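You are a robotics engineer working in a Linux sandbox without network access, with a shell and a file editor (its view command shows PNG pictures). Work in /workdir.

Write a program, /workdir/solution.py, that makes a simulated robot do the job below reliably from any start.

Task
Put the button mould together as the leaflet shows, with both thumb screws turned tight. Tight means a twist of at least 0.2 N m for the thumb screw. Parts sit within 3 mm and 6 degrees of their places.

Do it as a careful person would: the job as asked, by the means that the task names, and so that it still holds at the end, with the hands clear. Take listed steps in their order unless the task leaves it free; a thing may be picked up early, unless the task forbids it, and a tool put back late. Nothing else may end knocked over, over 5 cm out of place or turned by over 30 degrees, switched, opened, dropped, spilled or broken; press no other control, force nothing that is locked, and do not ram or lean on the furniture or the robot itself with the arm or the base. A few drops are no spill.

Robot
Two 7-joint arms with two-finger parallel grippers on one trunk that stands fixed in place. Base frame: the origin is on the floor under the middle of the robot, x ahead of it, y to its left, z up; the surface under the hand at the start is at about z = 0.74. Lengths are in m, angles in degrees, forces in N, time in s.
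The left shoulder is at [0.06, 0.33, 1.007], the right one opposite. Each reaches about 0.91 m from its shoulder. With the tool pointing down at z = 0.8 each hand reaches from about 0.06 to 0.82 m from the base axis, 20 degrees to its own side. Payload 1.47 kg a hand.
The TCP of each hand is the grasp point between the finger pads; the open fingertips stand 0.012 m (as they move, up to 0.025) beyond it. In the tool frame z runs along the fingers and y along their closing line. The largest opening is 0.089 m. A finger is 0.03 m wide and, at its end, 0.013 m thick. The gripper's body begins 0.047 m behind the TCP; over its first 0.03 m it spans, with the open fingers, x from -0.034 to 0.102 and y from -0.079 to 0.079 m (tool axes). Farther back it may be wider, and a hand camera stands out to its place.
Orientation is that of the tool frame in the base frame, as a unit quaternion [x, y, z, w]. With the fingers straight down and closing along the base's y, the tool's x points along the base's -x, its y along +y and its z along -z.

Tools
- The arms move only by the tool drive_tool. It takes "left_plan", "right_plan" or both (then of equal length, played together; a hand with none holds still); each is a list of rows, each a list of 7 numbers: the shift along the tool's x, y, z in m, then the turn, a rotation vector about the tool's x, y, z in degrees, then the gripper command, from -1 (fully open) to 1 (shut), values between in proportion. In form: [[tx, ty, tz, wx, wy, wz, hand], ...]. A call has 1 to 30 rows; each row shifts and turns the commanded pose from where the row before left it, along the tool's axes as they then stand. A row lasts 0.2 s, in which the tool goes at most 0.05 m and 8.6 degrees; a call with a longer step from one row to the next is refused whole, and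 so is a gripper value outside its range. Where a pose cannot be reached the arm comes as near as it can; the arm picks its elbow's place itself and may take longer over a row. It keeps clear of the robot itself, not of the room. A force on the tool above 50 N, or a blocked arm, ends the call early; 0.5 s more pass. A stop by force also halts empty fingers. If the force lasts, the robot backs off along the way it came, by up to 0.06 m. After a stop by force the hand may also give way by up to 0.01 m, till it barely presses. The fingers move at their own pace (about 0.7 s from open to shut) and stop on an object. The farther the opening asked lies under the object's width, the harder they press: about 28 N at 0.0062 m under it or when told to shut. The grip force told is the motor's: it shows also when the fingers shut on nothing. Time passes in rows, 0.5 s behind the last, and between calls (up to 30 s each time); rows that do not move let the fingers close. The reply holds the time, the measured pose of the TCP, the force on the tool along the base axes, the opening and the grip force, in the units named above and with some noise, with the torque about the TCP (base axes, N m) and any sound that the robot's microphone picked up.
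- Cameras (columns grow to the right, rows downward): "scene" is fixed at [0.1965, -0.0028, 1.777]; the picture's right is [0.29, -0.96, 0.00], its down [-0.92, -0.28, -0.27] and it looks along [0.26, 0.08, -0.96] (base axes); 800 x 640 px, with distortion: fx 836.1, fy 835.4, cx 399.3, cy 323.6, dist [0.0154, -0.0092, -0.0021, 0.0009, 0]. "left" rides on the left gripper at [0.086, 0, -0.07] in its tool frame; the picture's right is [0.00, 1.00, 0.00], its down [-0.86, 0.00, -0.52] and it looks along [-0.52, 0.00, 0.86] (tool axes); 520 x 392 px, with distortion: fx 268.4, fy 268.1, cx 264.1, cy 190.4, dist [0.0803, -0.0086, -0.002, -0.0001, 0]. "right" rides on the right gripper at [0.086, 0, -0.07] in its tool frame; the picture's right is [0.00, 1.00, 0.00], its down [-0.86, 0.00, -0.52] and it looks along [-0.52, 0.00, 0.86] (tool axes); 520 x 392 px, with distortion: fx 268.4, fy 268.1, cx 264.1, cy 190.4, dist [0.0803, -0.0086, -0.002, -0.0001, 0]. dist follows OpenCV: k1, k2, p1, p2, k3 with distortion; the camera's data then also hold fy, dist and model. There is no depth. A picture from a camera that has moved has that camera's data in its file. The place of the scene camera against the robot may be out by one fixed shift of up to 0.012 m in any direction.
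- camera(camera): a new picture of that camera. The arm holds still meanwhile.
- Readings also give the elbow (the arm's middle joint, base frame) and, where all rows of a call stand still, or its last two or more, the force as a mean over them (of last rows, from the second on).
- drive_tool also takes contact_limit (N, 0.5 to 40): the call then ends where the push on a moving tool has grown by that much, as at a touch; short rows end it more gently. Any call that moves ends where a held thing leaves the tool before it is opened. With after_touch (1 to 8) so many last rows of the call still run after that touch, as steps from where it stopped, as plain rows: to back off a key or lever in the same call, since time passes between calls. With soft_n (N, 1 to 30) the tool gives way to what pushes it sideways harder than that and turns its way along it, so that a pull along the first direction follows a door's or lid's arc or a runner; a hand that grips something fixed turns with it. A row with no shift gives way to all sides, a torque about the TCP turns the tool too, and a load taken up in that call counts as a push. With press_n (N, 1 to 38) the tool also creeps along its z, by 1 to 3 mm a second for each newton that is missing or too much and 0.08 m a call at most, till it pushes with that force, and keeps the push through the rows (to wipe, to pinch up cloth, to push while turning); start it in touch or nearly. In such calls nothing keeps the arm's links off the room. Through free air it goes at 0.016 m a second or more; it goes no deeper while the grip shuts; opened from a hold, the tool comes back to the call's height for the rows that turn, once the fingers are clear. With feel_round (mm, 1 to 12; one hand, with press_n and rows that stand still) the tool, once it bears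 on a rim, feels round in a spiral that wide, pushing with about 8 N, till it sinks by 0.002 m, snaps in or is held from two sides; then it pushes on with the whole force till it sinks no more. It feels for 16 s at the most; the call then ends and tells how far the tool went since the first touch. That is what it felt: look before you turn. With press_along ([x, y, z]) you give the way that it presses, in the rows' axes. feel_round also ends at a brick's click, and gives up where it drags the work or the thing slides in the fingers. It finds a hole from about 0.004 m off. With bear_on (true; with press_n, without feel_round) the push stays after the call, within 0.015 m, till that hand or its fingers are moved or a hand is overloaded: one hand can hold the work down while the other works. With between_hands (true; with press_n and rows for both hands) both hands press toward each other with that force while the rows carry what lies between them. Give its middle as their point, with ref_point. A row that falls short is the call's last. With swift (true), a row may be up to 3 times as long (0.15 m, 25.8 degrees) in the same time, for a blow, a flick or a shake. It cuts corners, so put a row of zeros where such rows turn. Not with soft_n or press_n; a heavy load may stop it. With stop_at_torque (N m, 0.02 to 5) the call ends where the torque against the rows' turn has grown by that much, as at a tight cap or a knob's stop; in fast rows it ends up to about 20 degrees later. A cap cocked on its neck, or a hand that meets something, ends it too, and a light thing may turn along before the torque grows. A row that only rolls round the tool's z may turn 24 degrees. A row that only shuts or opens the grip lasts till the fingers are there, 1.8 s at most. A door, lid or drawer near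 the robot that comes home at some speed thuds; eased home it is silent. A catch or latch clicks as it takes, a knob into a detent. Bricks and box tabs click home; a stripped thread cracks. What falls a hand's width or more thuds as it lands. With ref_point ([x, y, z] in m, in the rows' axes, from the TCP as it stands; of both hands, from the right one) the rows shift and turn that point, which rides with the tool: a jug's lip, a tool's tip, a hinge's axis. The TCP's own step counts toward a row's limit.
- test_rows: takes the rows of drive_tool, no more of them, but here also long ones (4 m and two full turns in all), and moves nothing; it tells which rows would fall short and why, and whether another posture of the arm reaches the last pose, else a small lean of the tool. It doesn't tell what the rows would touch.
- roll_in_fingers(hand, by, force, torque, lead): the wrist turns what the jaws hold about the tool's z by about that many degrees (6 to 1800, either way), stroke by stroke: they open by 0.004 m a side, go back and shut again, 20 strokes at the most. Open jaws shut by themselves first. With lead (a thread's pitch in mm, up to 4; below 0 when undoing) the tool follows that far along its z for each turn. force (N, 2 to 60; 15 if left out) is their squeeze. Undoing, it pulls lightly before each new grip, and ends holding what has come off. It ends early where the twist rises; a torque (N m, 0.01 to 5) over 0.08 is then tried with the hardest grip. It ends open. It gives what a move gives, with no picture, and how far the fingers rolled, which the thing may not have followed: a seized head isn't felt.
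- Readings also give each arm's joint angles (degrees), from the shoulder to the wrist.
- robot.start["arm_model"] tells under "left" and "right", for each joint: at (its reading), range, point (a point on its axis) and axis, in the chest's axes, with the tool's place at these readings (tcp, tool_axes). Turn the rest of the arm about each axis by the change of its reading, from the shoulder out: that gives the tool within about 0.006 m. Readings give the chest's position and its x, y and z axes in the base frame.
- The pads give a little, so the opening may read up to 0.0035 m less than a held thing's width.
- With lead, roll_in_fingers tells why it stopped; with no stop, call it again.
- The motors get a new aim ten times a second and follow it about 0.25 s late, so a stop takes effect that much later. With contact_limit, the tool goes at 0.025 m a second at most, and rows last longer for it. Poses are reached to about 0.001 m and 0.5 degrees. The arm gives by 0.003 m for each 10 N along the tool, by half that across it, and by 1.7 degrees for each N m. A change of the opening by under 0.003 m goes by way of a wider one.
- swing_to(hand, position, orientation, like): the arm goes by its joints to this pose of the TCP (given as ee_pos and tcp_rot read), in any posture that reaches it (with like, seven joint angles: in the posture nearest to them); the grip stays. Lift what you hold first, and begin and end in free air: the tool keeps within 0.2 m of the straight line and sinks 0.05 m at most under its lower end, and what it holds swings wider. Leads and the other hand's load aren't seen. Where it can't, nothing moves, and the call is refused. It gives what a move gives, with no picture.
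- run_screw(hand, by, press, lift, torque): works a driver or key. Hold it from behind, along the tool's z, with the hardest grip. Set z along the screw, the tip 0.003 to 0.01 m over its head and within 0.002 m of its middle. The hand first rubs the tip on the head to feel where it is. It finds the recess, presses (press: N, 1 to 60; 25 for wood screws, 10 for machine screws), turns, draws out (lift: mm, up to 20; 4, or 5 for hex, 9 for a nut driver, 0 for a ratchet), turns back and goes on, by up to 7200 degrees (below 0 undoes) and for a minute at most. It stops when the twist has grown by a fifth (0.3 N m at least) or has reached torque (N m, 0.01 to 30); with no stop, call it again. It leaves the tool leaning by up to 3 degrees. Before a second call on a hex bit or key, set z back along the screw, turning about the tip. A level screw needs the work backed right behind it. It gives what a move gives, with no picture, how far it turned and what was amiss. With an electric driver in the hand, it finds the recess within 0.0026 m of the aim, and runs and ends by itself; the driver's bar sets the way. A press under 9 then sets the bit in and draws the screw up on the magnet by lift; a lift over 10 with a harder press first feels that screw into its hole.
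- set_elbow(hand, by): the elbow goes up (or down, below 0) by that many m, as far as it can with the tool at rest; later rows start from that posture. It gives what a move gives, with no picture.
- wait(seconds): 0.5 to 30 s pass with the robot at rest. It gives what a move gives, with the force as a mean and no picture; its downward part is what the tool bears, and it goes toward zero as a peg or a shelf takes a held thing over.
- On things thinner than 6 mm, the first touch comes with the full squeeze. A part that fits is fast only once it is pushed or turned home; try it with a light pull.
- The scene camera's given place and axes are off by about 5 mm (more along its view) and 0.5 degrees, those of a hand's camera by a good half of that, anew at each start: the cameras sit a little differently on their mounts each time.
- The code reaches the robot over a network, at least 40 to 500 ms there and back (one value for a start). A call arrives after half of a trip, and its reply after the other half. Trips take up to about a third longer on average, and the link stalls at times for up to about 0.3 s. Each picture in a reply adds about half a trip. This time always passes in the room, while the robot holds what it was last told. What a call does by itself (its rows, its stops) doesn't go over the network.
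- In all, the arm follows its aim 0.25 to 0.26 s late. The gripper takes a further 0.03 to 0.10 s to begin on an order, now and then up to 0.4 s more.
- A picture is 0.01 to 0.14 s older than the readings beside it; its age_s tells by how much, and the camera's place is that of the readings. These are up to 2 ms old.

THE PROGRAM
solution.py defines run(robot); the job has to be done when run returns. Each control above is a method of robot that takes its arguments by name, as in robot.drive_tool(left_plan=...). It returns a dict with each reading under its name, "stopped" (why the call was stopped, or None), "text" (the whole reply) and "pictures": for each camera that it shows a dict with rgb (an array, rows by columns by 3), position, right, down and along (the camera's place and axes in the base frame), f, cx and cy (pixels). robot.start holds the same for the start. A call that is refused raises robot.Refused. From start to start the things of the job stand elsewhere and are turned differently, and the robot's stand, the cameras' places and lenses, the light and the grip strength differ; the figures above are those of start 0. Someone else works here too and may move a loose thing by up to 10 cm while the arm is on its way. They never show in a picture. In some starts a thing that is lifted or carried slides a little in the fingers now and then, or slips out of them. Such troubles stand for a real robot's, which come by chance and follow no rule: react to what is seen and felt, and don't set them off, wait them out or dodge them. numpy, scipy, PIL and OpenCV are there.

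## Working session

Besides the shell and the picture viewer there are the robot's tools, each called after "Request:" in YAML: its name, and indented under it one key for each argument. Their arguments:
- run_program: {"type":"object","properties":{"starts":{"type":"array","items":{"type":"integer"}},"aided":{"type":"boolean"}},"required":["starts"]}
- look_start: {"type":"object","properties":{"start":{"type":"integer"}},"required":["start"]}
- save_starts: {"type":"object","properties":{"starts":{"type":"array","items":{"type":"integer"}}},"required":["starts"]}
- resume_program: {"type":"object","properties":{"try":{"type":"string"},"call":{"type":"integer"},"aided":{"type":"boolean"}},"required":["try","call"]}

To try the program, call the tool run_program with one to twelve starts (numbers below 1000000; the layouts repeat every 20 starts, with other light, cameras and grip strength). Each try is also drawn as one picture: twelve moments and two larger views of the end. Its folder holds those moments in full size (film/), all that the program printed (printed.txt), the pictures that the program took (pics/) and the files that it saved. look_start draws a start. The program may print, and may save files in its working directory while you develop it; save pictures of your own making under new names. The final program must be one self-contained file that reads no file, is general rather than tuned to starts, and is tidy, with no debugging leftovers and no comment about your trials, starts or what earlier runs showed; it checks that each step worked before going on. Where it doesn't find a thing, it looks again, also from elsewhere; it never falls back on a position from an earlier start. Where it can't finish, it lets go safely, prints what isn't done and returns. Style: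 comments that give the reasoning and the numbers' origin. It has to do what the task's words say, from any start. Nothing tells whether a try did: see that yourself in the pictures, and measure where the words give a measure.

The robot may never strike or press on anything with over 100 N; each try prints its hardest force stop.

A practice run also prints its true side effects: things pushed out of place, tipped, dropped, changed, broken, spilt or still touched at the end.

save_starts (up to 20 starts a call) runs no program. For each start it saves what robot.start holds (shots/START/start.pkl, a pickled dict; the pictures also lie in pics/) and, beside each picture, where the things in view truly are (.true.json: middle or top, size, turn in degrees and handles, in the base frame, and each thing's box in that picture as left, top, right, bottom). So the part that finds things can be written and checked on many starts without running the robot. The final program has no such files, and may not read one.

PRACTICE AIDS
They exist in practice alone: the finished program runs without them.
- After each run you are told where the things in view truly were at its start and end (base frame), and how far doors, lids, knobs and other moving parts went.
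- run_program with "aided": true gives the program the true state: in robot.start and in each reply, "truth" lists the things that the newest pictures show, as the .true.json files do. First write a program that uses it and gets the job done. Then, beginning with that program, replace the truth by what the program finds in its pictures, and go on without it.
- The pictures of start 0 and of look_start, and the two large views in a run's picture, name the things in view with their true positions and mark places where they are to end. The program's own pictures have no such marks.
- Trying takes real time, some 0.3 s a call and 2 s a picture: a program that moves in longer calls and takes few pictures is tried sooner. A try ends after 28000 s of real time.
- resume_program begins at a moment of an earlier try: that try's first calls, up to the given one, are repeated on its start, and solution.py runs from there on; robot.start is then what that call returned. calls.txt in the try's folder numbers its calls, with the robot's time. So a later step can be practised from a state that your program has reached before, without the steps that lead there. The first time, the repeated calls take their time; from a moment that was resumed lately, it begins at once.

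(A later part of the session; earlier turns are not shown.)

```bash
cd /workdir; wc -l src/*.py; cat src/d_room.py src/e_plan.py
```

```text
    83 src/a_base.py
   158 src/b_things.py
   184 src/c_arm.py
   232 src/d_room.py
   153 src/e_plan.py
   332 src/f_view.py
   111 src/g_find.py
   221 src/h_stray.py
    87 src/i_hands.py
   111 src/j_survey.py
   394 src/k_job.py
  2066 total


# ---------------------------------------------------------------- keeping clear

class Room:
    """What is known of the bench, and how much room a hand or an arm has there."""

    def __init__(self, arms):
        self.arms = arms
        self.blocks = {}                # the pose of each flat thing
        self.loose, self.fitted = [], []
        self.leads = []                 # finds that were too doubtful to count
        self.plate_is_on = False
        self.rest = NOTHING             # points on the rest on which the plate came
        self.leaflet = None             # the middle of its lower edge, x pointing behind it
        self.front = .2                 # the bench's near edge
        # Until the wall on the left is seen: the left arm's shoulder surely has room to turn.
        self.wall = .45
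        self.neighbour = -.45           # where the next workplace begins on the right

    def seat(self, kind, hole):
        return self.blocks[BASE] @ shift((*hole, kind.seat))

    def missing(self, kind):
        return kind.count - sum(part.kind is kind for part in self.loose + self.fitted)

    @property
    def window(self):
        """The corners of the part of the bench where the job's things can be."""
        return (self.front, self.neighbour), (self.front + .6, self.wall - .015)

    def on_mat(self, points):
        """Off the wood before the mat and the tape round the next workplace, which both look like brass."""
        return (points[..., :2] > (self.front + .005, self.neighbour + .04)).all(-1)

    def solids(self):
        """The blocks as convex clouds of points."""
        return [carry(pose, piece) for block, pose in self.blocks.items() for piece in pieces(block)]

    def shapes(self, parts=True):
        """The leaflet, the next workplace, the blocks and the fitted parts as convex clouds of points."""
        back = LEAFLET_HEIGHT * np.tan(np.radians(LEAFLET_LEAN))
        # The leaflet is placed to about 8 mm, and its printed edge must not be taken for a pillar.
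        section = ((-.015, 0), (back - .015, LEAFLET_HEIGHT), (back + .05, LEAFLET_HEIGHT), (back + .05, 0))
        shapes = [carry(self.leaflet, np.array([(x, side * LEAFLET_HALF, z)
                                                for (x, z), side in product(section, (-1, 1))]))]
        beside = product((self.front, self.front + .6), (self.neighbour, self.neighbour - .25), [BENCH])
        shapes += [np.array([*beside]), *self.solids()]
        return shapes + [carry(part.pose, skin(part.kind)) for part in self.fitted if parts]

    def floor_at(self, points):
        """The height of the top block at each point, or else of the bench."""
        floor = np.full(points.shape[:-1], BENCH)
        for block, pose in self.blocks.items():
            off = abs((points - pose[:3, 3]) @ pose[:3, :2])
            for x, y, z in tiers(block):
                floor = np.maximum(floor, ((off[..., 0] < x) & (off[..., 1] < y)) * (pose[2, 3] + z))
        return floor

    def cloud(self, without=None, finished=False):
        """Points on everything on the bench, now or once the mould is `finished` but for its screws."""
        blocks, parts = dict(self.blocks), self.loose + self.fitted
        if finished:
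            blocks[PLATE] = blocks[BASE] @ shift(PLATE_SEAT * Z)
            parts = [part for part in parts if part.kind is SCREW]
            parts += [Part(kind, self.seat(kind, hole))
                      for kind in (CORE, PIN, PILLAR) for hole in SEATS[kind]]
        points = [carry(pose, skin(block)) for block, pose in blocks.items() if block is not without]
        points += [carry(part.pose, skin(part.kind)) for part in parts if part is not without]
        return np.vstack([*points, self.rest])

    def hides(self, points, eye):
        """Whether other things hide more than a quarter of a thing's points from an eye."""
        cloud = self.cloud()
        others = cKDTree(cloud[cKDTree(points).query(cloud)[0] > .005])
        rays = np.linspace(points[points[:, 2] > self.floor_at(points) + .003], eye, 70)
        return (others.query(rays)[0] < .003).any(0).mean() > .25

    def free_spots(self, cloud):
        """Places on the bench with room for a hand all round, the handiest first."""
        (x0, y0), (x1, y1) = self.window
        spots = np.array([*product(np.arange(x0 + .08, x1, .02), np.arange(y0 + .1, y1, .02), [BENCH])])
        room = np.minimum(self.gap_to_walls(spots) - .04, cKDTree(cloud[:, :2]).query(spots[:, :2])[0])
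        # Both hands work best about 0.45 ahead and 0.2 to their own side.
        worth = np.minimum(room, .08) - .1 * np.hypot(spots[:, 0] - .45, abs(spots[:, 1]) - .2)
        chosen = []
        for k in np.argsort(-worth):
            if room[k] > .045 and all(apart(spots[k], spot) > .07 for spot in chosen):
                chosen.append(spots[k])
        return chosen[:5]

    def ways_out(self, part):
        """Shifts on a part's own floor that leave more room round some piece of it, the best first."""
        floor, cloud = self.floor_at(part.middle), self.cloud(part)
        others = cKDTree(cloud[cloud[:, 2] > floor + .003, :2])
        heights = np.linspace(.002, part.kind.length - .002, 12)
        axis = carry(part.pose, heights[:, None] * Z)

        def gaps(way):
            x, y, _ = (axis + way).T
            return np.min([others.query(np.column_stack([x, y]))[0], self.gap_to_walls(axis + way),
                           x - self.front], 0) - part.kind.radius(heights)

        now, found = gaps(0), []
        for angle in range(0, 360, 10):
            worth = []
            for way in np.outer(np.arange(.005, .11, .005), turn(Z, angle)[:3, 0]):
                then = gaps(way)
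                if then.min() < min(now.min(), .002) - .002 or self.floor_at(part.middle + way) != floor:
                    break
                # More than 4 cm of room is no gain, and a short push is surer than a long one.
                gain = then.clip(0, .04).mean() - now.clip(0, .04).mean() - .05 * np.linalg.norm(way)
                worth.append((gain, way))
            found += [max(worth, key=lambda pair: pair[0])] if worth else []
        return [way for gain, way in sorted(found, key=lambda pair: -pair[0]) if gain > .001]

    def gap_to_walls(self, points):
        """The distance of points from the wall, the next workplace and the leaflet with all behind it."""
        over = points[..., 2] - BENCH - LEAFLET_HEIGHT          # nothing on the bench is taller
        gap = np.minimum(self.wall - points[..., 1], np.maximum(over, points[..., 1] - self.neighbour))
        if self.leaflet is None:        # until it is seen, it may stand anywhere well ahead
            return np.minimum(gap, np.maximum(over, .5 - points[..., 0]))
        x, y, z = np.moveaxis((points - self.leaflet[:3, 3]) @ self.leaflet[:3, :3], -1, 0)
        lean = np.radians(LEAFLET_LEAN)
        faces = [z * np.sin(lean) - x * np.cos(lean), abs(y) - LEAFLET_HALF, over]
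        return np.minimum(gap, np.maximum.reduce(faces))

    def arm_gap(self, arm, joints, outline, now=False):
        """For each posture the least room of the arm, and of `outline` in its tool frame.

        The other arm is taken as it stands `now`, or else as resting.
        """
        centres, radii = arm.balls(joints)
        hand = carry(arm.forward(joints)[0], outline)
        points = np.concatenate([centres, hand], 1)
        radii = np.concatenate([radii, np.zeros(len(outline))])
        gap = self.gap_to_walls(points)
        # The trunk's mast stands just behind the robot's middle.
        gap = np.minimum(gap, np.hypot(points[..., 0] + .05, points[..., 1]) - .1)
        for other in self.arms:
            # Each arm stands on a column that widens at the shoulder.
            x, y, z = np.moveaxis(points - other.points[0], -1, 0)
            column = np.maximum(np.hypot(x, y) - np.where(z > -.1, .1, .07), z - .06)
            first = 7 if other is arm else 0            # its own elbow belongs there
            gap[:, first:] = np.minimum(gap, column)[:, first:]
            if other is not arm:
                posture = (other.joints if now else other.resting)[None]
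                theirs, sizes = other.balls(posture)
                theirs = np.vstack([theirs[0], carry(other.forward(posture)[0][0], -.05 * Z[None])])
                spans = np.linalg.norm(points[:, :, None] - theirs, axis=-1) - np.append(sizes, .12)
                gap = np.minimum(gap, spans.min(2) - .02)
        gap[:, :centres.shape[1]] = np.minimum(gap[:, :centres.shape[1]], centres[..., 2] - SAFE + .02)
        return (gap - radii).min(1)

    def hand_gap(self, poses, boxes, cloud):
        """For each tool pose the least room between the hand and all that is round it."""
        near = cloud[np.linalg.norm(cloud - poses[:, :3, 3].mean(0), axis=1) < .2]
        middles, halves = boxes.mean(1), np.diff(boxes, axis=1)[:, 0] / 2
        gaps = np.full(len(poses), .05)
        for k, pose in enumerate(poses):
            if len(near):
                beyond = abs(carry(inverse(pose), near)[:, None] - middles) - halves
                gaps[k] = min(.05, np.linalg.norm(np.maximum(beyond, 0), axis=2).min())
        # The bench is known to a fraction of a mm and gets 3 mm of credit; the walls are known less well.
        corners = carry(poses, corners_of(boxes))
        return np.minimum(gaps, np.minimum(corners[..., 2] - BENCH + .003,
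                                           self.gap_to_walls(corners) - .0065).min(1))

    def path_is_free(self, arm, postures):
        """Whether swings through these postures keep clear, or as clear as their ends are."""
        outline = np.vstack([corners_of(hand_boxes(arm.opening, arm.opening)), arm.load])
        path = np.vstack([np.linspace(a, b, int(abs(b - a).max() / .07) + 2)
                          for a, b in zip(postures, postures[1:])])
        gaps = self.arm_gap(arm, path, outline, now=True)
        lowest = carry(arm.forward(path)[0], outline)[..., 2].min(1)
        return (gaps.min() > min(.012, gaps[0], gaps[-1]) - .002
                and lowest.min() > min(SAFE, lowest[0], lowest[-1]) - .008)

    def route(self, arm, goal):
        """Postures to swing through to a goal posture: straight, else by way of open air."""
        start = arm.joints
        if self.path_is_free(arm, [start, goal]):
            return [goal]
        ends = arm.forward(np.array([start, goal]))[0][:, :3, 3]
        high = max(BENCH + .25, ends[:, 2].max())
        spots = [(*ends.mean(0)[:2], high), (.45, .12 * arm.outward, high),
                 (.4, .2 * arm.outward, high + .08), (.5, 0, high + .08)]
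        vias, reached = arm.postures(np.array([shift(spot) @ turn(Z, 180) @ DOWN for spot in spots]))
        vias = vias[reached & arm.within_limits(vias)]
        routes = []
        for via in vias:        # the wrist is turned on the way there, on the way on, or in between
            first, last = np.append(via[:6], start[6]), np.append(via[:6], goal[6])
            routes += [[(first + last) / 2], [first], [last], [first, last]]
        # A slanting hand with a long load may need a way round that none of these give.
        others = (start + goal) / 2 + np.random.default_rng(0).normal(0, .3, (400, 7))
        lift = arm.forward(others)[0][:, 2, 3] - ends[:, 2].max()
        for choice in (routes, others[arm.within_limits(others) & (lift > 0) & (lift < .15), None]):
            for way in sorted(([start, *route, goal] for route in choice),
                              key=lambda way: len(way) * .5 + abs(np.diff(way, axis=0)).max(1).sum()):
                if self.path_is_free(arm, way):
                    return way[1:]
        return None

    def stances(self, arm, lows, highs, outline, start):
        """Postures at the high poses from which the arm can also go straight to the low ones.

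        Gives (cost, index of the pose, posture), best first. The cost counts the joints' way
        from `start`, a low elbow, a twisted wrist and want of room; and a posture already tried
        in this step, so that a new attempt differs from the one that failed.
        """
        joints, good = arm.postures(highs)
        which = np.repeat(np.arange(len(highs)), len(arm.ELBOW_TURNS))
        good &= arm.within_limits(joints)
        joints, which = joints[good], which[good]
        if not len(joints):
            return []
        lower, good = joints, np.ones(len(joints), bool)
        gap = self.arm_gap(arm, joints, outline)
        for share in (.5, 1):
            lower, reached = arm.follow(lower, (highs + share * (lows - highs))[which], 5)
            good &= reached & arm.within_limits(lower)
            gap = np.minimum(gap, self.arm_gap(arm, lower, outline))
        # Where joint 3 has to turn far, the shoulder is near its singularity and the elbow may go either way.
        good &= (gap > .008) & (abs(lower - joints) < (1, 1, .35, 1, 1, 1, 1)).all(1)
        _, points, axes = arm.forward(lower)
        cost = (abs(joints - start) @ (.15, .1, .15, .1, .1, .1, .12) + 3 * axes[:, 3, 2] ** 2
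                + .3 * abs(lower[:, 4]) + .15 * abs(lower[:, 2]) + 60 * np.maximum(.03 - gap, 0)
                + 2 * np.maximum(np.radians(65) - lower[:, 3], 0))
        for tried in arm.tried:
            near = abs(joints - tried) < .35
            cost += .5 * near[:, :4].all(1) + near.all(1)
        return [(cost[k], which[k], joints[k]) for k in np.argsort(cost) if good[k]]


# ---------------------------------------------------------------- choosing a grip

DEEP = .010                     # a standing part's axis crosses the pads this far from their tips
ASIDES = (0, .006, -.006, .011, -.011)      # where room is short, a part is held off the pads' middle
# Angles of the tool to a lying part's axis, the best first. To hold the part upright, it leans as much.
SLANTS = (42, 30, 54, 66)
CROSSWISE = (90, 81, 99, 111, 126, 141, *SLANTS)        # any angle serves to lay it down elsewhere


@dataclass(eq=False)
class Reach:
    """One end of a carry: where the thing is, the tool's pose there and above, and the posture."""
    arm: Arm
    hold: np.ndarray            # the tool's pose in the thing's frame
    thing: np.ndarray
    high: np.ndarray
    joints: np.ndarray
    opening: float              # as wide as the neighbours allow
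    crowding: float             # the share of the cost that comes from want of room round the hand
    cost: float

    @property
    def low(self):
        return self.thing @ self.hold


def standing_holds(kind):
    """Ways to hold an upright part, each with a penalty. The tool leans only to gain reach."""
    dislike = 20 if kind is PIN else 200        # of a grip aside; the pin's seat is close to two cores
    for tilt, aside in product((0, 15, -15, 30, -30), ASIDES[:3] if kind is PIN else ASIDES):
        angle = np.radians(tilt)
        height = kind.tips + DEEP * np.cos(angle) + PAD * abs(np.sin(angle))
        yield (abs(tilt) / 10 + dislike * abs(aside), shift(height * Z) @ turn(Y, tilt) @ DOWN
               @ shift((aside, 0, DEEP - tip_of(kind.width))))


def lying_holds(kind, tilts):
    """Ways to hold a lying part with the tool at these angles to its axis, each with a penalty.

    The fingers' lowest corner stays 2 mm over the bench. The part then lies along a chord of the
    pads; the chord's middle is put at the pinch, and a short chord holds badly.
    """
    flat = Part(kind, lying_pose(kind, np.eye(4)))
    depth = min(flat.at(kind.pinch)[2] - BENCH - .002, .011)
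    pad = np.array([(x, 0, tip_of(kind.width) - z)
                    for x, z in product(np.linspace(-PAD, PAD, 61), np.linspace(0, .03, 61))])
    if kind.width == kind.length:       # gripped end to end, the tool leans round the part's axis instead
        ways = [(abs(roll) / 15, turn(Z, roll) @ turn(Y, -90) @ DOWN @ turn(Z, flip), [0] if roll else ASIDES)
                for roll, flip in product((0, 20, -20, 35, -35), (90, -90))]
    else:
        ways = [(abs(tilt - tilts[0]) / 15, turn(Y, -tilt) @ DOWN @ turn(Z, flip), [0])
                for tilt, flip in product(tilts, (0, 180))]
    for penalty, turned, asides in ways:
        hold = shift(kind.pinch * Z) @ turned
        heights = carry(flat.pose @ hold, pad)[:, 2]
        chord = pad[abs(heights - heights.min() - depth) < .0004]
        penalty += 150 * max(0, .015 - np.linalg.norm(np.ptp(chord, axis=0)))
        for aside in asides:
            yield penalty + 200 * abs(aside), hold @ shift(aside * X - chord.mean(0))


def best_reach(room, arm, thing, poses, hold, cloud, start, margins, lift):
    """The best of these poses of a thing at which to take or leave it with this hold.

    The hand comes straight down by at least `lift`, its fingers a margin wider than the thing on
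    either side. It needs 1.5 mm of room, and less than 6 mm counts against a pose.
    """
    width, lows = thing.width, poses @ hold
    shoulder = np.linalg.norm(lows[:, :3, 3] - .3 * lows[:, :3, 2] - arm.points[0], axis=1)
    poses, lows = poses[shoulder < .8], lows[shoulder < .8]
    if not len(poses):
        return None
    penalties, openings = np.full(len(lows), np.inf), np.zeros(len(lows))
    widths = np.minimum(width + 2 * np.array(margins), WIDEST)
    for rank, opening in enumerate(widths):
        todo = penalties > .4 * rank
        if todo.any():
            boxes = hand_boxes(width, opening)
            gaps = np.min([room.hand_gap(shift(up * Z) @ lows[todo], boxes, cloud)
                           for up in (0, .03)], axis=0)
            penalty = np.where(gaps > .0015, .4 * rank + 500 * np.maximum(.006 - gaps, 0), np.inf)
            openings[todo] = np.where(penalty < penalties[todo], opening, openings[todo])
            penalties[todo] = np.minimum(penalty, penalties[todo])
    free = np.flatnonzero(penalties < np.inf)
    if not len(free):
        return None
    rise = max(lift, SAFE - poses[0, 2, 3] + .01)       # the plate hangs 8 mm under its face
    highs = shift(rise * Z) @ lows[free]
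    outline = corners_of(hand_boxes(width, widths[-1]))
    found = [Reach(arm, hold, poses[free[k]], highs[k], joints, openings[free[k]],
                   penalties[free[k]], cost + penalties[free[k]])
             for cost, k, joints in room.stances(arm, lows[free], highs, outline, start)]
    return min(found, key=lambda reach: reach.cost, default=None)


def spun(pose):
    """The poses that come to the same for a grip: a round part on end offers every side."""
    return np.array([pose @ turn(Z, angle) for angle in range(0, 360, 15 if abs(pose[2, 2]) > .9 else 360)])


def plan_carry(room, thing, sources, targets, holds, cloud, arm):
    """The hold that suits both ends of a carry best: a Reach for each, or None."""
    best, least = None, np.inf
    for penalty, hold in sorted(holds, key=lambda hold: hold[0]):
        if penalty + .5 > least:
            break
        take = best_reach(room, arm, thing, sources, hold, cloud, arm.joints, (.011, .007, .004), .1)
        if take is None or penalty + take.cost > least:
            continue
        leave = best_reach(room, arm, thing, targets, hold, cloud, take.joints, (.004, .0025), .1)
        if leave is not None and penalty + take.cost + leave.cost < least:
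            best, least = (take, leave), penalty + take.cost + leave.cost
    return best


def standoff(pose, boxes, points, way):
    """How far a hand must draw back against a way to be 3 mm behind points, if it meets any of them."""
    boxes = boxes + np.array([[-.003], [.003]])
    ends = (boxes[:, None] - carry(inverse(pose), points)[:, None]) / (unit(way) @ pose[:3, :3] + 1e-9)
    enter, leave = ends.min(2).max(-1), ends.max(2).min(-1)
    return leave[leave > enter].max(initial=0)


# How the tool may lean for a push: forward, then sideways. Leaning forward, it rakes a part off a wall.
PUSH_LEANS = ((0, 0), (20, 0), (-20, 0), (35, 0), (0, 20), (0, -20), (20, 20), (20, -20))


def plan_push(room, part, arm):
    """A Reach that sets the shut fingers behind a part, flat or edge on, and their stroke; or None."""
    cloud, floor = room.cloud(part), room.floor_at(part.middle)
    # The fingers come straight down, so they cannot tuck under the part.
    points = np.vstack([carry(part.pose, skin(part.kind)) - drop * Z for drop in (0, .006, .012)])
    shut, boxes, ways = replace(part.kind, width=0.), hand_boxes(0, 0), room.ways_out(part)
    ways += [way / 2 for way in ways if np.linalg.norm(way) > .04]
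    corners, heights = corners_of(boxes), (floor + .003, min(part.middle[2], floor + .012))
    choices = product(heights, PUSH_LEANS, (0, 180, 90, 270), ways, ASIDES)
    for height, (tilt, roll), yaw, way, aside in choices:
        hold = turn(X, -tilt) @ turn(Y, roll) @ turn(Z, yaw) @ DOWN @ shift(-tip_of(0) * Z)
        start = shift(part.middle) @ turn(Z, np.degrees(np.arctan2(way[1], way[0])) - 90) @ shift(aside * X)
        start[2, 3] = height - carry(hold, corners)[:, 2].min()
        back = standoff(start @ hold, boxes, points, way)
        start, stroke = shift(-back * unit(way)) @ start, way + .003 * unit(way)
        lows = np.array([shift(share * stroke) @ start @ hold for share in (0, 1, .8, .6, .4, .2)])
        # Half the longest part and half a finger make 6 cm; from farther back, the camera would push.
        if not 0 < back < .06 or any(room.hand_gap(low[None], boxes, cloud) < .0015 for low in lows):
            continue
        if reach := best_reach(room, arm, shut, start[None], hold, cloud, arm.joints, (0,), .1):
            end, reached = arm.follow(reach.joints[None], lows[1:2], 8)
            if reached & arm.within_limits(end) & (room.arm_gap(arm, end, corners) > .008):
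                return reach, stroke
    return None
```

```bash
cd /workdir; cat src/k_job.py
```

```text
# ---------------------------------------------------------------- carrying

class Carrier(Survey):
    """Takes things up and leaves them, by sight and by touch."""

    failures = 0                # how often the present step has failed

    def plan(self, thing, sources, targets, holds, cloud):
        """The two ends of a carry: for the nearer hand if it can; every third attempt prefers the other."""
        for arm in self.by_nearness(sources[0, :3, 3])[::-1 if self.failures % 3 == 2 else 1]:
            if found := plan_carry(self.room, thing, sources, targets, holds, cloud, arm):
                note("plan", thing.name, arm.side, [(round(180 - lean_of(r.low)), round(float(r.cost), 1), round(r.opening * 1000)) for r in found])  # DEV
                return found
        return None

    def plan_part(self, part, target, cloud, tilts=SLANTS):
        holds = standing_holds(part.kind) if part.stands else lying_holds(part.kind, tilts)
        return self.plan(part.kind, spun(part.pose), spun(target), [*holds], cloud)

    def check(self, arm, thing, pose, doubt):
        """A thing's pose as the hand now sees it. It may have been moved since it was found."""
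        view = self.look(arm)
        if thing is PLATE:
            seen, score = fit([view], PLATE, pose, SLIDE_AND_TURN, doubt)
        else:
            part = measure(self.room, [view], Part(thing, pose), doubt)
            seen, score = part.pose, part.score
        note("check", thing.name, pose[:3, 3] * 1000, (seen - pose)[:3, 3] * 1000, round(score, 2))  # DEV
        # A lying pillar mirrors what it lies on, and may show little more than a third of its edges.
        if score > (.45 if lean_of(pose) < 25 else .3) and apart(seen[:3, 3], pose[:3, 3]) < 2.5 * doubt:
            return seen
        if self.room.hides(carry(pose, skin(thing)), view.place()[:3, 3]):      # the fingers will tell
            note("hidden", thing.name)  # DEV
            return pose
        raise Trouble(f"the {thing.name} is not seen where it was")

    def approach(self, thing, reach, known):
        """Brings the open fingers round a thing, and gives its pose.

        It looks twice on the way, unless the pose is `known` better than one picture tells it.
        """
        arm, pose = reach.arm, reach.thing
        arm.fingers(reach.opening)
        self.go(reach)
        top = carry(pose, skin(thing))[:, 2].max()
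        tips = carry(reach.low, corners_of(hand_boxes(reach.opening, reach.opening)))[:, 2].min()
        over = shift((top + .008 - tips) * Z)
        pose = pose if known else self.check(arm, thing, pose, .004)
        arm.line(over @ pose @ reach.hold)
        pose = pose if known else self.check(arm, thing, pose, .003)
        if apart((pose @ reach.hold)[:3, 3], arm.pose[:3, 3]) > .002:
            arm.line(over @ pose @ reach.hold)
        if arm.line(pose @ reach.hold, .01, contact_limit=8) and (arm.pose - pose @ reach.hold)[2, 3] > .003:
            raise Trouble(f"the fingers met something on their way round the {thing.name}")
        return pose

    def feel_grip(self, arm, thing):
        if not arm.holds(thing):
            raise Trouble(f"the fingers, {arm.opening * 1000:.0f} mm apart, do not hold the {thing.name}")

    def lower(self, thing, reach, goal, depth):
        """Lowers a held thing until it is down, with the tool at the goal. Tells whether it got there.

        On the way it has to enter a hole of that depth, or go over a pillar of that height; where
        it lands on the rim, it feels for the way in. It may have slid down the fingers by as much
        as they hold of it, 38 mm at most, and is then down before the tool is.
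        """
        arm = reach.arm
        self.go(reach)
        for radius in (3, 6):
            arm.line(shift((depth + .04) * Z) @ goal)
            self.feel_grip(arm, thing)
            self.look(arm)  # DEV
            arm.line(shift(-.002 * Z) @ goal, .01, contact_limit=5)
            touch = arm.pose[2, 3] - goal[2, 3]
            note("left over", (arm.pose - goal)[:3, 3] * 1000)  # DEV
            if depth and touch > .004 and arm.holds(thing):
                # 3 N: a harder push turns a slim part in the fingers.
                down = (-arm.pose[2, :3]).tolist()
                arm.drive([np.zeros(6)] * 2, press_n=3, feel_round=radius, press_along=down)
                note("left over", (arm.pose - goal)[:3, 3] * 1000)  # DEV
            self.feel_grip(arm, thing)
            # The shallowest hole is 20 mm deep, and on its rim a part stops 18 mm short.
            short = min(touch, arm.pose[2, 3] - goal[2, 3])
            if not depth or short < .016 or touch - short > .015:
                return True
        # A pillar that has slid far stops as if on the rim; but there it would have found the hole.
        return thing is PILLAR and short < thing.length - thing.tips

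    def release(self, reach):
        """Opens no wider than the neighbours allow, and draws the fingers off slowly."""
        arm = reach.arm
        arm.fingers(reach.opening)
        arm.load = NOTHING
        arm.rise(.02, .007)
        view = self.look(arm)
        arm.rise(reach.high[2, 3] - arm.pose[2, 3])
        return view

    def move(self, thing, take, leave, depth=0., known=False):
        """Carries a thing from one reach to the other. Gives a close picture of where it was left."""
        arm, self.taken_at = take.arm, () if thing is PLATE else (take.low[:3, 3],)
        pose = self.approach(thing, take, known)
        arm.fingers(0)
        self.feel_grip(arm, thing)
        # The fingers centre the thing between them; the rest of the hand's error stays in the hold.
        origin = arm.pose
        error = inverse(pose @ take.hold) @ origin
        hold = take.hold @ shift(error[:3, 3] * (1, 0, 1)) @ turn(Y, np.degrees(error[0, 2]))
        note("hold", thing.name, np.round(hold, 5).tolist())  # DEV
        self.look(arm)  # DEV
        arm.load = carry(inverse(hold), skin(thing)[::20])
        sunk = 0. if thing is PLATE else max(0., round(self.room.floor_at(pose[:3, 3]) - pose[2, 3], 3))
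        arm.rise(sunk + .01, .01)
        inject(self, thing, take, leave, depth)  # DEV
        arm.rise(take.high[2, 3] - arm.pose[2, 3])
        self.look(arm)  # DEV
        if self.lower(thing, leave, leave.thing @ hold, depth):
            return self.release(leave)
        # It does not sit in the fingers as thought. Put back as it was taken, it can be taken anew.
        short = arm.pose[2, 3] - (leave.thing @ hold)[2, 3]
        arm.rise(leave.high[2, 3] - arm.pose[2, 3], .02)
        self.lower(thing, take, origin, sunk)
        self.release(take)
        raise Trouble(f"the {thing.name} stopped {short * 1000:.0f} mm short of its seat")

    def push_out(self, part):
        """Pushes a part toward the open with the shut fingers. Tells whether there was a way."""
        for arm in self.by_nearness(part.middle):
            if found := plan_push(self.room, part, arm):
                break
        else:
            return False
        reach, stroke = found
        note("push", part.kind.name, part.middle * 1000, stroke * 1000, round(180 - lean_of(reach.low)), stroke)  # DEV
        self.taken_at = (part.middle + stroke,)
        arm.fingers(0)
        self.go(reach)
        arm.line(shift(.05 * Z) @ reach.low)
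        if not arm.line(reach.low, .01, contact_limit=4):
            # A part that rubs along a block may take more than its own weight, which is under 3 N.
            arm.line(shift(stroke) @ reach.low, .01, contact_limit=10)
        arm.line(shift(.02 * Z - .003 * unit(stroke)) @ arm.pose, .01)
        return True

    def let_go(self):
        """Sets down whatever is still held, and brings the hands up empty and open."""
        for arm in self.busy_first():
            if len(arm.load) and arm.opening > .004:
                arm.rise(BENCH + .02 - arm.pose[2, 3], .02, contact_limit=4)
            arm.load = NOTHING
            if arm.pose[2, 3] < SAFE + .03:
                arm.fingers(max(arm.opening + .008, arm.aim) if arm.aim == 0 else arm.aim)
                arm.rise(SAFE + .04 - arm.pose[2, 3], .015)
            arm.fingers(WIDEST)


# ---------------------------------------------------------------- the job

TOLERANCE, TILT_TOLERANCE = .003, 6     # from the task
TIGHT, TWIST = .2, .35                  # N m: what the task calls tight, and what is asked for


def depth_of(thing):
    """How far over its seat a thing is when it first meets the mould."""
    pillars = PILLAR.length + PILLAR.seat
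    return {SPRING: pillars, PLATE: pillars - SPRING.length, SCREW: PLATE_SEAT}.get(thing, .02)


class Job(Carrier):
    """The leaflet's steps."""

    def seen_at(self, views, thing, seat):
        """Where in or on its seat these views show a thing, if they do."""
        if not views:
            raise Trouble("neither hand gets near enough for a close look at the mould")
        freedoms = np.eye(6) if thing is PLATE else np.eye(6)[:3] if len(views) > 1 else np.eye(6)[2:3]
        floor = self.room.floor_at(seat[:3, 3]) + .001
        pose, score = max((fit(views, thing, shift(share * depth_of(thing) * Z) @ seat, freedoms, .004, floor)
                           for share in (0, .33, .67, 1)), key=lambda found: found[1])
        note("seat", thing.name, len(views), (pose - seat)[:3, 3] * 1000, round(lean_of(pose), 1), round(score, 2))  # DEV
        # The cores hide much of the plate.
        return pose if score > (.4 if thing is PLATE else .55) else None

    def is_home(self, pose, seat):
        return (pose is not None and np.linalg.norm((pose - seat)[:3, 3]) < TOLERANCE
                and lean_of(pose) < TILT_TOLERANCE)

    def inspect(self, thing, seat, view=None):
        """Tells whether a thing sits in its seat, and notes it if it is there but not home."""
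        pose = self.seen_at([view], thing, seat) if view else None
        if not self.is_home(pose, seat):
            pose = self.seen_at(self.close_views(seat[:3, 3]), thing, seat)
        home = self.is_home(pose, seat)
        if pose is not None and thing is PLATE:
            self.room.blocks[PLATE], self.room.plate_is_on = seat if home else pose, home
        elif pose is not None:
            (self.room.fitted if home else self.room.loose).append(Part(thing, seat if home else pose))
        return home

    def plan_fit(self, part, seat, cloud):
        """A carry to the seat. A slanting grip may have to let go early, with the part well guided."""
        for early in (0,) if part.stands or part.kind is SCREW else (0, .4 * depth_of(part.kind)):
            if found := self.plan_part(part, shift(early * Z) @ seat, cloud):
                return found
        return None

    def move_aside(self, part, seat, later, known=False):
        """Puts a part where one grip will suit both it and its seat, with `later` standing about."""
        kind, cloud, top = part.kind, self.room.cloud(part), shift(part.kind.length * Z)
        # One that stood on its head is let go 35 degrees short of lying; the hand cannot lean further.
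        short = top @ turn(Y, 35 * (lean_of(part.pose) > 155)) @ inverse(top)
        # A lying part is stood up if it can stand, and else laid down with its top to the robot.
        ways = [] if kind is SCREW and not part.stands else [(kind, ())]
        if not part.stands:
            ways += [(grip, (180, 135, 225, 90, 270)) for grip in kind.grips()]
        spots = self.room.free_spots(np.vstack([cloud, later]))
        for grip, yaws in ways:
            taken, tilts = Part(grip, part.pose), CROSSWISE if yaws else SLANTS
            if not self.plan_part(taken, part.pose, cloud, tilts):
                continue
            for spot, yaw in product(spots, yaws or [0]):
                moved = Part(kind, lying_pose(kind, shift(spot) @ turn(Z, yaw)) if yaws else shift(spot))
                found = self.plan_part(taken, moved.pose @ short, cloud, tilts)
                if found and self.plan_fit(moved, seat, later):
                    view = self.move(grip, *found, known=known)
                    part.pose = measure(self.room, [view], moved, .006).pose
                    return True
        return False

    def clear_the_way(self):
        """Moves aside a screw that the finished mould would shut in."""
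        room = self.room
        seat = room.blocks[BASE] @ shift((*SCREW_HOLES[0], THREAD_ENTRY))
        for screw in [part for part in room.loose if part.kind is SCREW]:
            later = room.cloud(screw, finished=True)
            found = self.plan_fit(screw, seat, later)
            if not found or found[0].crowding > 1.5:    # that is, 3 mm of room or less
                self.move_aside(screw, seat, later)

    def unblock(self, part):
        """Moves aside a loose part that stands within a finger's width of this one, if it can."""
        room, points = self.room, cKDTree(carry(part.pose, skin(part.kind)))
        return any(self.move_aside(other, room.seat(other.kind, SEATS[other.kind][0]), room.cloud(other))
                   for other in room.loose if other.kind is not part.kind
                   and points.query(carry(other.pose, skin(other.kind)))[0].min() < 2 * PAD)

    def lift_out(self, part):
        """Moves aside a fallen part as if it were posed more handily.

        A spring is as long as it is wide, so it can be taken from any side as if it stood. Another
        part that leans by up to 30 degrees can be taken with a level hand, as if it lay flat.
        """
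        kind, fallen, (x, y, z) = part.kind, part.pose, part.pose[:3, 2]
        if part.stands or kind is not SPRING and not .2 < abs(z) < .5:
            return False
        place = shift((*part.middle[:2], BENCH)) @ turn(Z, np.degrees(np.arctan2(y, x)))
        under = carry(part.pose, skin(kind))[:, 2].min() - BENCH
        part.pose = shift(under * Z) @ (place if kind is SPRING else lying_pose(kind, place))
        moved = self.move_aside(part, self.room.seat(kind, SEATS[kind][0]), self.room.cloud(part), known=True)
        part.pose = fallen
        return moved

    def fit_part(self, kind, hole):
        room = self.room
        # A screw is first stood in its hole; it reaches its seat by turning.
        seat = room.blocks[BASE] @ shift((*hole, THREAD_ENTRY if kind is SCREW else kind.seat))
        if room.missing(kind) and self.inspect(kind, seat):     # it may have dropped into place
            return
        self.search(kind)
        parts = sorted((part for part in room.loose if part.kind is kind),
                       key=lambda part: (part.stands, apart(part.middle, seat[:3, 3])))
        # If the direct way has failed three times, the part is first moved into the open.
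        for aside, part in product((self.failures == 3, self.failures != 3), parts):
            if not aside or self.move_aside(part, seat, room.cloud(part)):
                if found := self.plan_fit(part, seat, room.cloud(part)):
                    break
        else:
            if not parts:
                raise Trouble(f"no {kind.name} was found")
            if self.failures and any(map(self.unblock, parts)):
                raise Trouble(f"another part had to be moved out of the {kind.name}'s way")
            if self.failures and (any(map(self.lift_out, parts)) or any(map(self.push_out, parts))):
                raise Trouble(f"the {kind.name} had to be brought into the open")
            self.taken_at = (parts[0].middle,)      # so that it gets a closer look
            raise Trouble(f"no {kind.name} is within reach")
        take, leave = found
        view = self.move(kind, take, leave, depth_of(kind) - (leave.thing - seat)[2, 3])
        room.loose.remove(part)
        if not self.inspect(kind, seat, view):
            raise Trouble(f"the {kind.name} is not seen in its seat")

    def fit_plate(self):
        room = self.room
        seat = room.blocks[BASE] @ shift(PLATE_SEAT * Z)
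        if PLATE not in room.blocks and self.inspect(PLATE, seat):
            return
        if PLATE not in room.blocks:
            raise Trouble("the stripper plate was not found")
        # The fingertips take the eye 10 mm over the face.
        holds = [(0, shift((.01 + tip_of(PLATE.width)) * Z) @ turn(Z, yaw) @ DOWN) for yaw in (0, 180)]
        found = self.plan(PLATE, room.blocks[PLATE][None], seat[None], holds, room.cloud(PLATE))
        if not found:
            raise Trouble("the stripper plate is not within reach")
        view = self.move(PLATE, *found, depth_of(PLATE))
        del room.blocks[PLATE]
        if not self.inspect(PLATE, seat, view):
            raise Trouble("the stripper plate is not seen in its seat")

    def tighten(self, hole):
        """Turns a screw until the wrist feels the twist asked for."""
        room, seat = self.room, self.room.seat(SCREW, hole)
        screw = min(room.fitted, key=lambda part: apart(part.middle, seat[:3, 3]))
        _, hold = next(standing_holds(SCREW))
        for arm in self.busy_first():
            if reach := best_reach(room, arm, SCREW, spun(screw.pose), hold, room.cloud(screw), arm.joints,
                                   (.007,), .06):
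                break
        else:
            raise Trouble("a thumb screw is not within reach")
        self.approach(SCREW, reach, known=True)
        for _ in range(4):      # a call turns about 1000 degrees, and its 8 mm of thread take 2300
            reply = arm.call("roll_in_fingers", hand=arm.side, by=1440, lead=1000 * PITCH, torque=TWIST)
            turns = reply.get("fingers rolled", 0) / 360
            screw.pose[2, 3] = max(seat[2, 3], screw.pose[2, 3] - PITCH * turns)
            if stopped := reply["stopped"]:
                break
        self.release(reach)
        slipped = re.search(r"(\d+\.\d+) N m", stopped or "")
        if not ("rose to the torque" in (stopped or "") or slipped and float(slipped[1]) > 1.25 * TIGHT):
            raise Trouble(f"a thumb screw does not come tight: {stopped or 'it turns on and on'}")
        screw.pose = seat

    def look_over(self):
        """Checks from three sides that the plate and both screws are down in their places."""
        room = self.room
        views = self.close_views(room.blocks[BASE][:3, 3])
        screws = [(SCREW, room.seat(SCREW, hole)) for hole in SCREW_HOLES]
        for thing, seat in ((PLATE, room.blocks[PLATE]), *screws):
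            if not self.is_home(self.seen_at(views, thing, seat), seat):
                raise Trouble(f"the {thing.name} is not seen down in its place")

    def steps(self):
        """What is to be done, in order: (name, method, arguments)."""
        yield "finding the base", self.explore, ()
        yield "freeing the screws", self.clear_the_way, ()
        for kind in KINDS:
            if kind is SCREW:
                yield "fitting the stripper plate", self.fit_plate, ()
            # The far seats come first, while no part stands in front of them.
            for number, hole in enumerate(SEATS[kind][::-1], 1):
                yield f"fitting {kind.name} {number}", self.fit_part, (kind, hole)
        # The second screw presses the plate down further, so the first is then tried again.
        second, first = SCREW_HOLES
        yield "tightening screw 1", self.tighten, (first,)
        yield "tightening screw 2", self.tighten, (second,)
        yield "trying screw 1 again", self.tighten, (first,)
        yield "the final check", self.look_over, ()

    def assemble(self):
        """Works through the steps, trying each up to seven times. Gives those that are not done."""
        todo, stale = [*self.steps()], False
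        while todo and self.failures < 7:
            name, step, arguments = todo[0]
            try:
                if self.failures:
                    self.let_go()
                if stale and step != self.explore:
                    self.take_stock()
                step(*arguments)
                todo, self.failures, stale = todo[1:], 0, step == self.explore
                self.left.tried, self.right.tried, self.taken_at = [], [], ()
            except (Trouble, self.robot.Refused) as trouble:
                print(f"While {name}: {trouble}.")
                note("TROUBLE", trouble)  # DEV
                self.failures, stale = self.failures + 1, True
        return [name for name, _, _ in todo]


def run(robot):
    job = Job(robot)
    undone = job.assemble()
    try:
        job.let_go()
        for arm in job.busy_first():
            job.rest(arm)
    except (Trouble, robot.Refused) as trouble:
        print(f"While drawing the hands back: {trouble}.")
    if undone:
        print(f"Not done: {', '.join(undone)}.")
    else:
        print("The mould is assembled and both screws are tight.")
```

```bash
cd /workdir; cat src/i_hands.py; cat tmp/mk.py tmp/mkresume.py
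```

```text
# ---------------------------------------------------------------- moving about

class Hands:
    """Both arms, moved only along ways that the room allows."""

    def __init__(self, robot):
        self.robot = robot
        readings = dict(robot.start)
        self.left, self.right = self.arms = [Arm(robot, readings, side) for side in ("left", "right")]
        self.room = Room(self.arms)

    def other(self, arm):
        return self.right if arm is self.left else self.left

    def by_nearness(self, point):
        return sorted(self.arms, key=lambda arm: apart(arm.points[0], point))

    def busy_first(self):
        return sorted(self.arms, key=lambda arm: -abs(arm.joints - arm.resting).max())

    def look(self, arm):
        return View(arm, self.robot.camera(camera=arm.side)["pictures"][arm.side], self.other(arm))

    def swing(self, arm, joints, goal, halvings=3):
        """One swing. The robot may refuse a long one that it takes in pieces."""
        try:
            stopped = arm.swing(joints, goal)
        except self.robot.Refused as refusal:
            if not halvings:
                raise Trouble(f"the {arm.side} arm refused a swing: {refusal}") from None
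            half = (arm.joints + joints) / 2
            self.swing(arm, half, arm.forward(half[None])[0][0], halvings - 1)
            return self.swing(arm, joints, goal, halvings - 1)
        if stopped:
            raise Trouble(f"a swing of the {arm.side} arm was stopped: {stopped}")

    def travel(self, arm, joints, goal):
        """Swings to a posture; tells whether there was a free way."""
        route = self.room.route(arm, joints)
        if route is not None:
            for via in route[:-1]:
                self.swing(arm, via, arm.forward(via[None])[0][0])
            self.swing(arm, joints, goal)
        return route is not None

    def go(self, reach):
        """Goes to the top of a reach. One hand works at a time, while the other rests."""
        self.rest(self.other(reach.arm))
        reach.arm.tried.append(reach.joints)
        if not self.travel(reach.arm, reach.joints, reach.high):
            raise Trouble(f"the {reach.arm.side} arm has no free way")

    def go_to_any(self, arm, poses):
        """Goes to the handiest of these poses; tells whether there was one."""
        poses, outline = np.array(poses), corners_of(hand_boxes(arm.opening, arm.opening))
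        found = self.room.stances(arm, poses, poses, outline, arm.joints)[:4]
        if found:
            self.rest(self.other(arm))
        return any(self.travel(arm, joints, poses[k]) for _, k, joints in found)

    def rest(self, arm):
        if abs(arm.joints - arm.resting).max() > .02:
            if not self.travel(arm, arm.resting, arm.forward(arm.resting[None])[0][0]):
                raise Trouble(f"the {arm.side} arm has no free way back")
            arm.resting = arm.joints

    def make_room(self):
        """Draws both hands back to their own sides, above all that may stand on the bench."""
        height = BENCH + LEAFLET_HEIGHT + .06
        for arm in self.arms:
            if arm.pose[2, 3] < height - .03:
                arm.rise(height - .02 - arm.pose[2, 3])
                arm.resting = arm.joints
        for arm, spot in ((self.right, (.33, -.42, height)), (self.left, (.3, .3, height))):
            if not self.go_to_any(arm, [shift(spot) @ turn(Z, 180) @ DOWN]):
                raise Trouble(f"the {arm.side} arm cannot be drawn back")
            arm.resting = arm.joints

    def look_down(self, arm, x, y, height):
        """A picture from straight above a point, or None if the hand cannot get there."""
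        for yaws in ((180,), (150, 210), (120, 240, 90, 270, 0)):
            cameras = [shift((x, y, BENCH + height)) @ turn(Z, yaw) @ DOWN @ turn(Z, 90) for yaw in yaws]
            if self.go_to_any(arm, np.array(cameras) @ inverse(arm.camera)):
                return self.look(arm)
        return None
import sys; sys.path.insert(0,'/workdir'); import build
open('/workdir/solution.py','w').write(build.source()+open(sys.argv[1]).read()+open('/workdir/harness.py').read())
"""A practice build that goes on from a logged moment: python3 tmp/mkresume.py run step_name [stop_after]"""
import sys,pickle,re,numpy as np,os; sys.path.insert(0,'/workdir')
from dev_world import *
run,step=sys.argv[1:3]
if not os.path.exists(f'tmp/world_{run}.pkl'): world(run,lambda n,a:False)
d=pickle.load(open(f'tmp/world_{run}.pkl','rb')); s=pickle.load(open(f'runs/{run}/log.pkl','rb'))[0]['reply']
def plain(x):
    if isinstance(x,dict): return {k:plain(v) for k,v in x.items() if k not in('rgb','truth','text')}
    if isinstance(x,(list,tuple)): return [plain(v) for v in x]
    return x.tolist() if hasattr(x,'tolist') else x
open('tmp/resume.py','w').write(f'''
FIRST={plain(dict(s))!r}
WORLD={plain(d)!r}
def _run(spy):
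    now=spy.start; spy.start=FIRST; job=Job(spy); room=job.room
    job.left.readings.update({{k:v for k,v in now.items() if k.startswith(("left_","right_"))}})
    for arm in job.arms: arm.mount=np.array(WORLD["mount"][arm.side]); arm.resting=arm.joints; arm.aim=min(WIDEST,arm.opening+.001)
    room.front,room.wall,room.neighbour,leaf=WORLD["lim"]; room.leaflet=np.array(leaf)
    room.blocks={{b:np.array(WORLD["blocks"][b.name]) for b in (BASE,PLATE,RACK,STAND)}}; room.rest=carry(room.blocks[PLATE],REST)
    steps=[*job.steps()]; k=[s[0] for s in steps].index({step!r})
    for name,f,a in steps[:k]:
        if f==job.fit_part: room.fitted.append(Part(a[0],room.blocks[BASE]@shift((*a[1],THREAD_ENTRY if a[0] is SCREW else a[0].seat))))
        if f==job.fit_plate: room.blocks[PLATE]=room.blocks[BASE]@shift(PLATE_SEAT*Z); room.plate_is_on=True
    job.let_go(); job.make_room(); job.take_stock()
    job.steps=lambda: steps[k:k+{int(sys.argv[3]) if len(sys.argv)>3 else 1}]
    print("left undone:",job.assemble())
''')
```

```bash
cd /workdir; for s in 130 131 132 133 134 135 136 137 138 139; do echo "== $s $(cmp -s solution.py runs/034_start$s/solution.py && echo same-code)"; uniq -c runs/034_start$s/printed.txt | cut -c1-190; done; python3 -m py_compile solution.py && echo compiles; grep -nE "DEV|open\(|pickle|truth|imwrite|start [0-9]" solution.py
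```

```text
== 130 same-code
      1 The mould is assembled and both screws are tight.
== 131 same-code
      1 While fitting core 3: stopped in row 5 (left hand): the held thing left the tool; the commanded pose is now the measured one.
      1 The mould is assembled and both screws are tight.
== 132 same-code
      1 The mould is assembled and both screws are tight.
== 133 same-code
      1 The mould is assembled and both screws are tight.
== 134 same-code
      1 While fitting spring 4: a swing of the left arm was stopped: stopped (left hand): the held thing left the tool; the commanded pose is now the measured one.
      6 While fitting spring 4: no spring is within reach.
      1 Not done: fitting spring 4, fitting the stripper plate, fitting thumb screw 1, fitting thumb screw 2, tightening screw 1, tightening screw 2, trying screw 1 again, the final check.
== 135 same-code
      1 While fitting spring 3: the spring is not seen where it was.
      1 The mould is assembled and both screws are tight.
== 136 same-code
      1 The mould is assembled and both screws are tight.
== 137 same-code
      1 While fitting core 3: stopped in row 5 (left hand): the held thing left the tool; the commanded pose is now the measured one.
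      1 While fitting spring 2: a swing of the left arm was stopped: stopped (left hand): the held thing left the tool; the commanded pose is now the measured one.
      1 While fitting spring 2: the spring is not seen where it was.
      1 The mould is assembled and both screws are tight.
== 138 same-code
      1 The mould is assembled and both screws are tight.
== 139 same-code
      1 The mould is assembled and both screws are tight.
compiles
```

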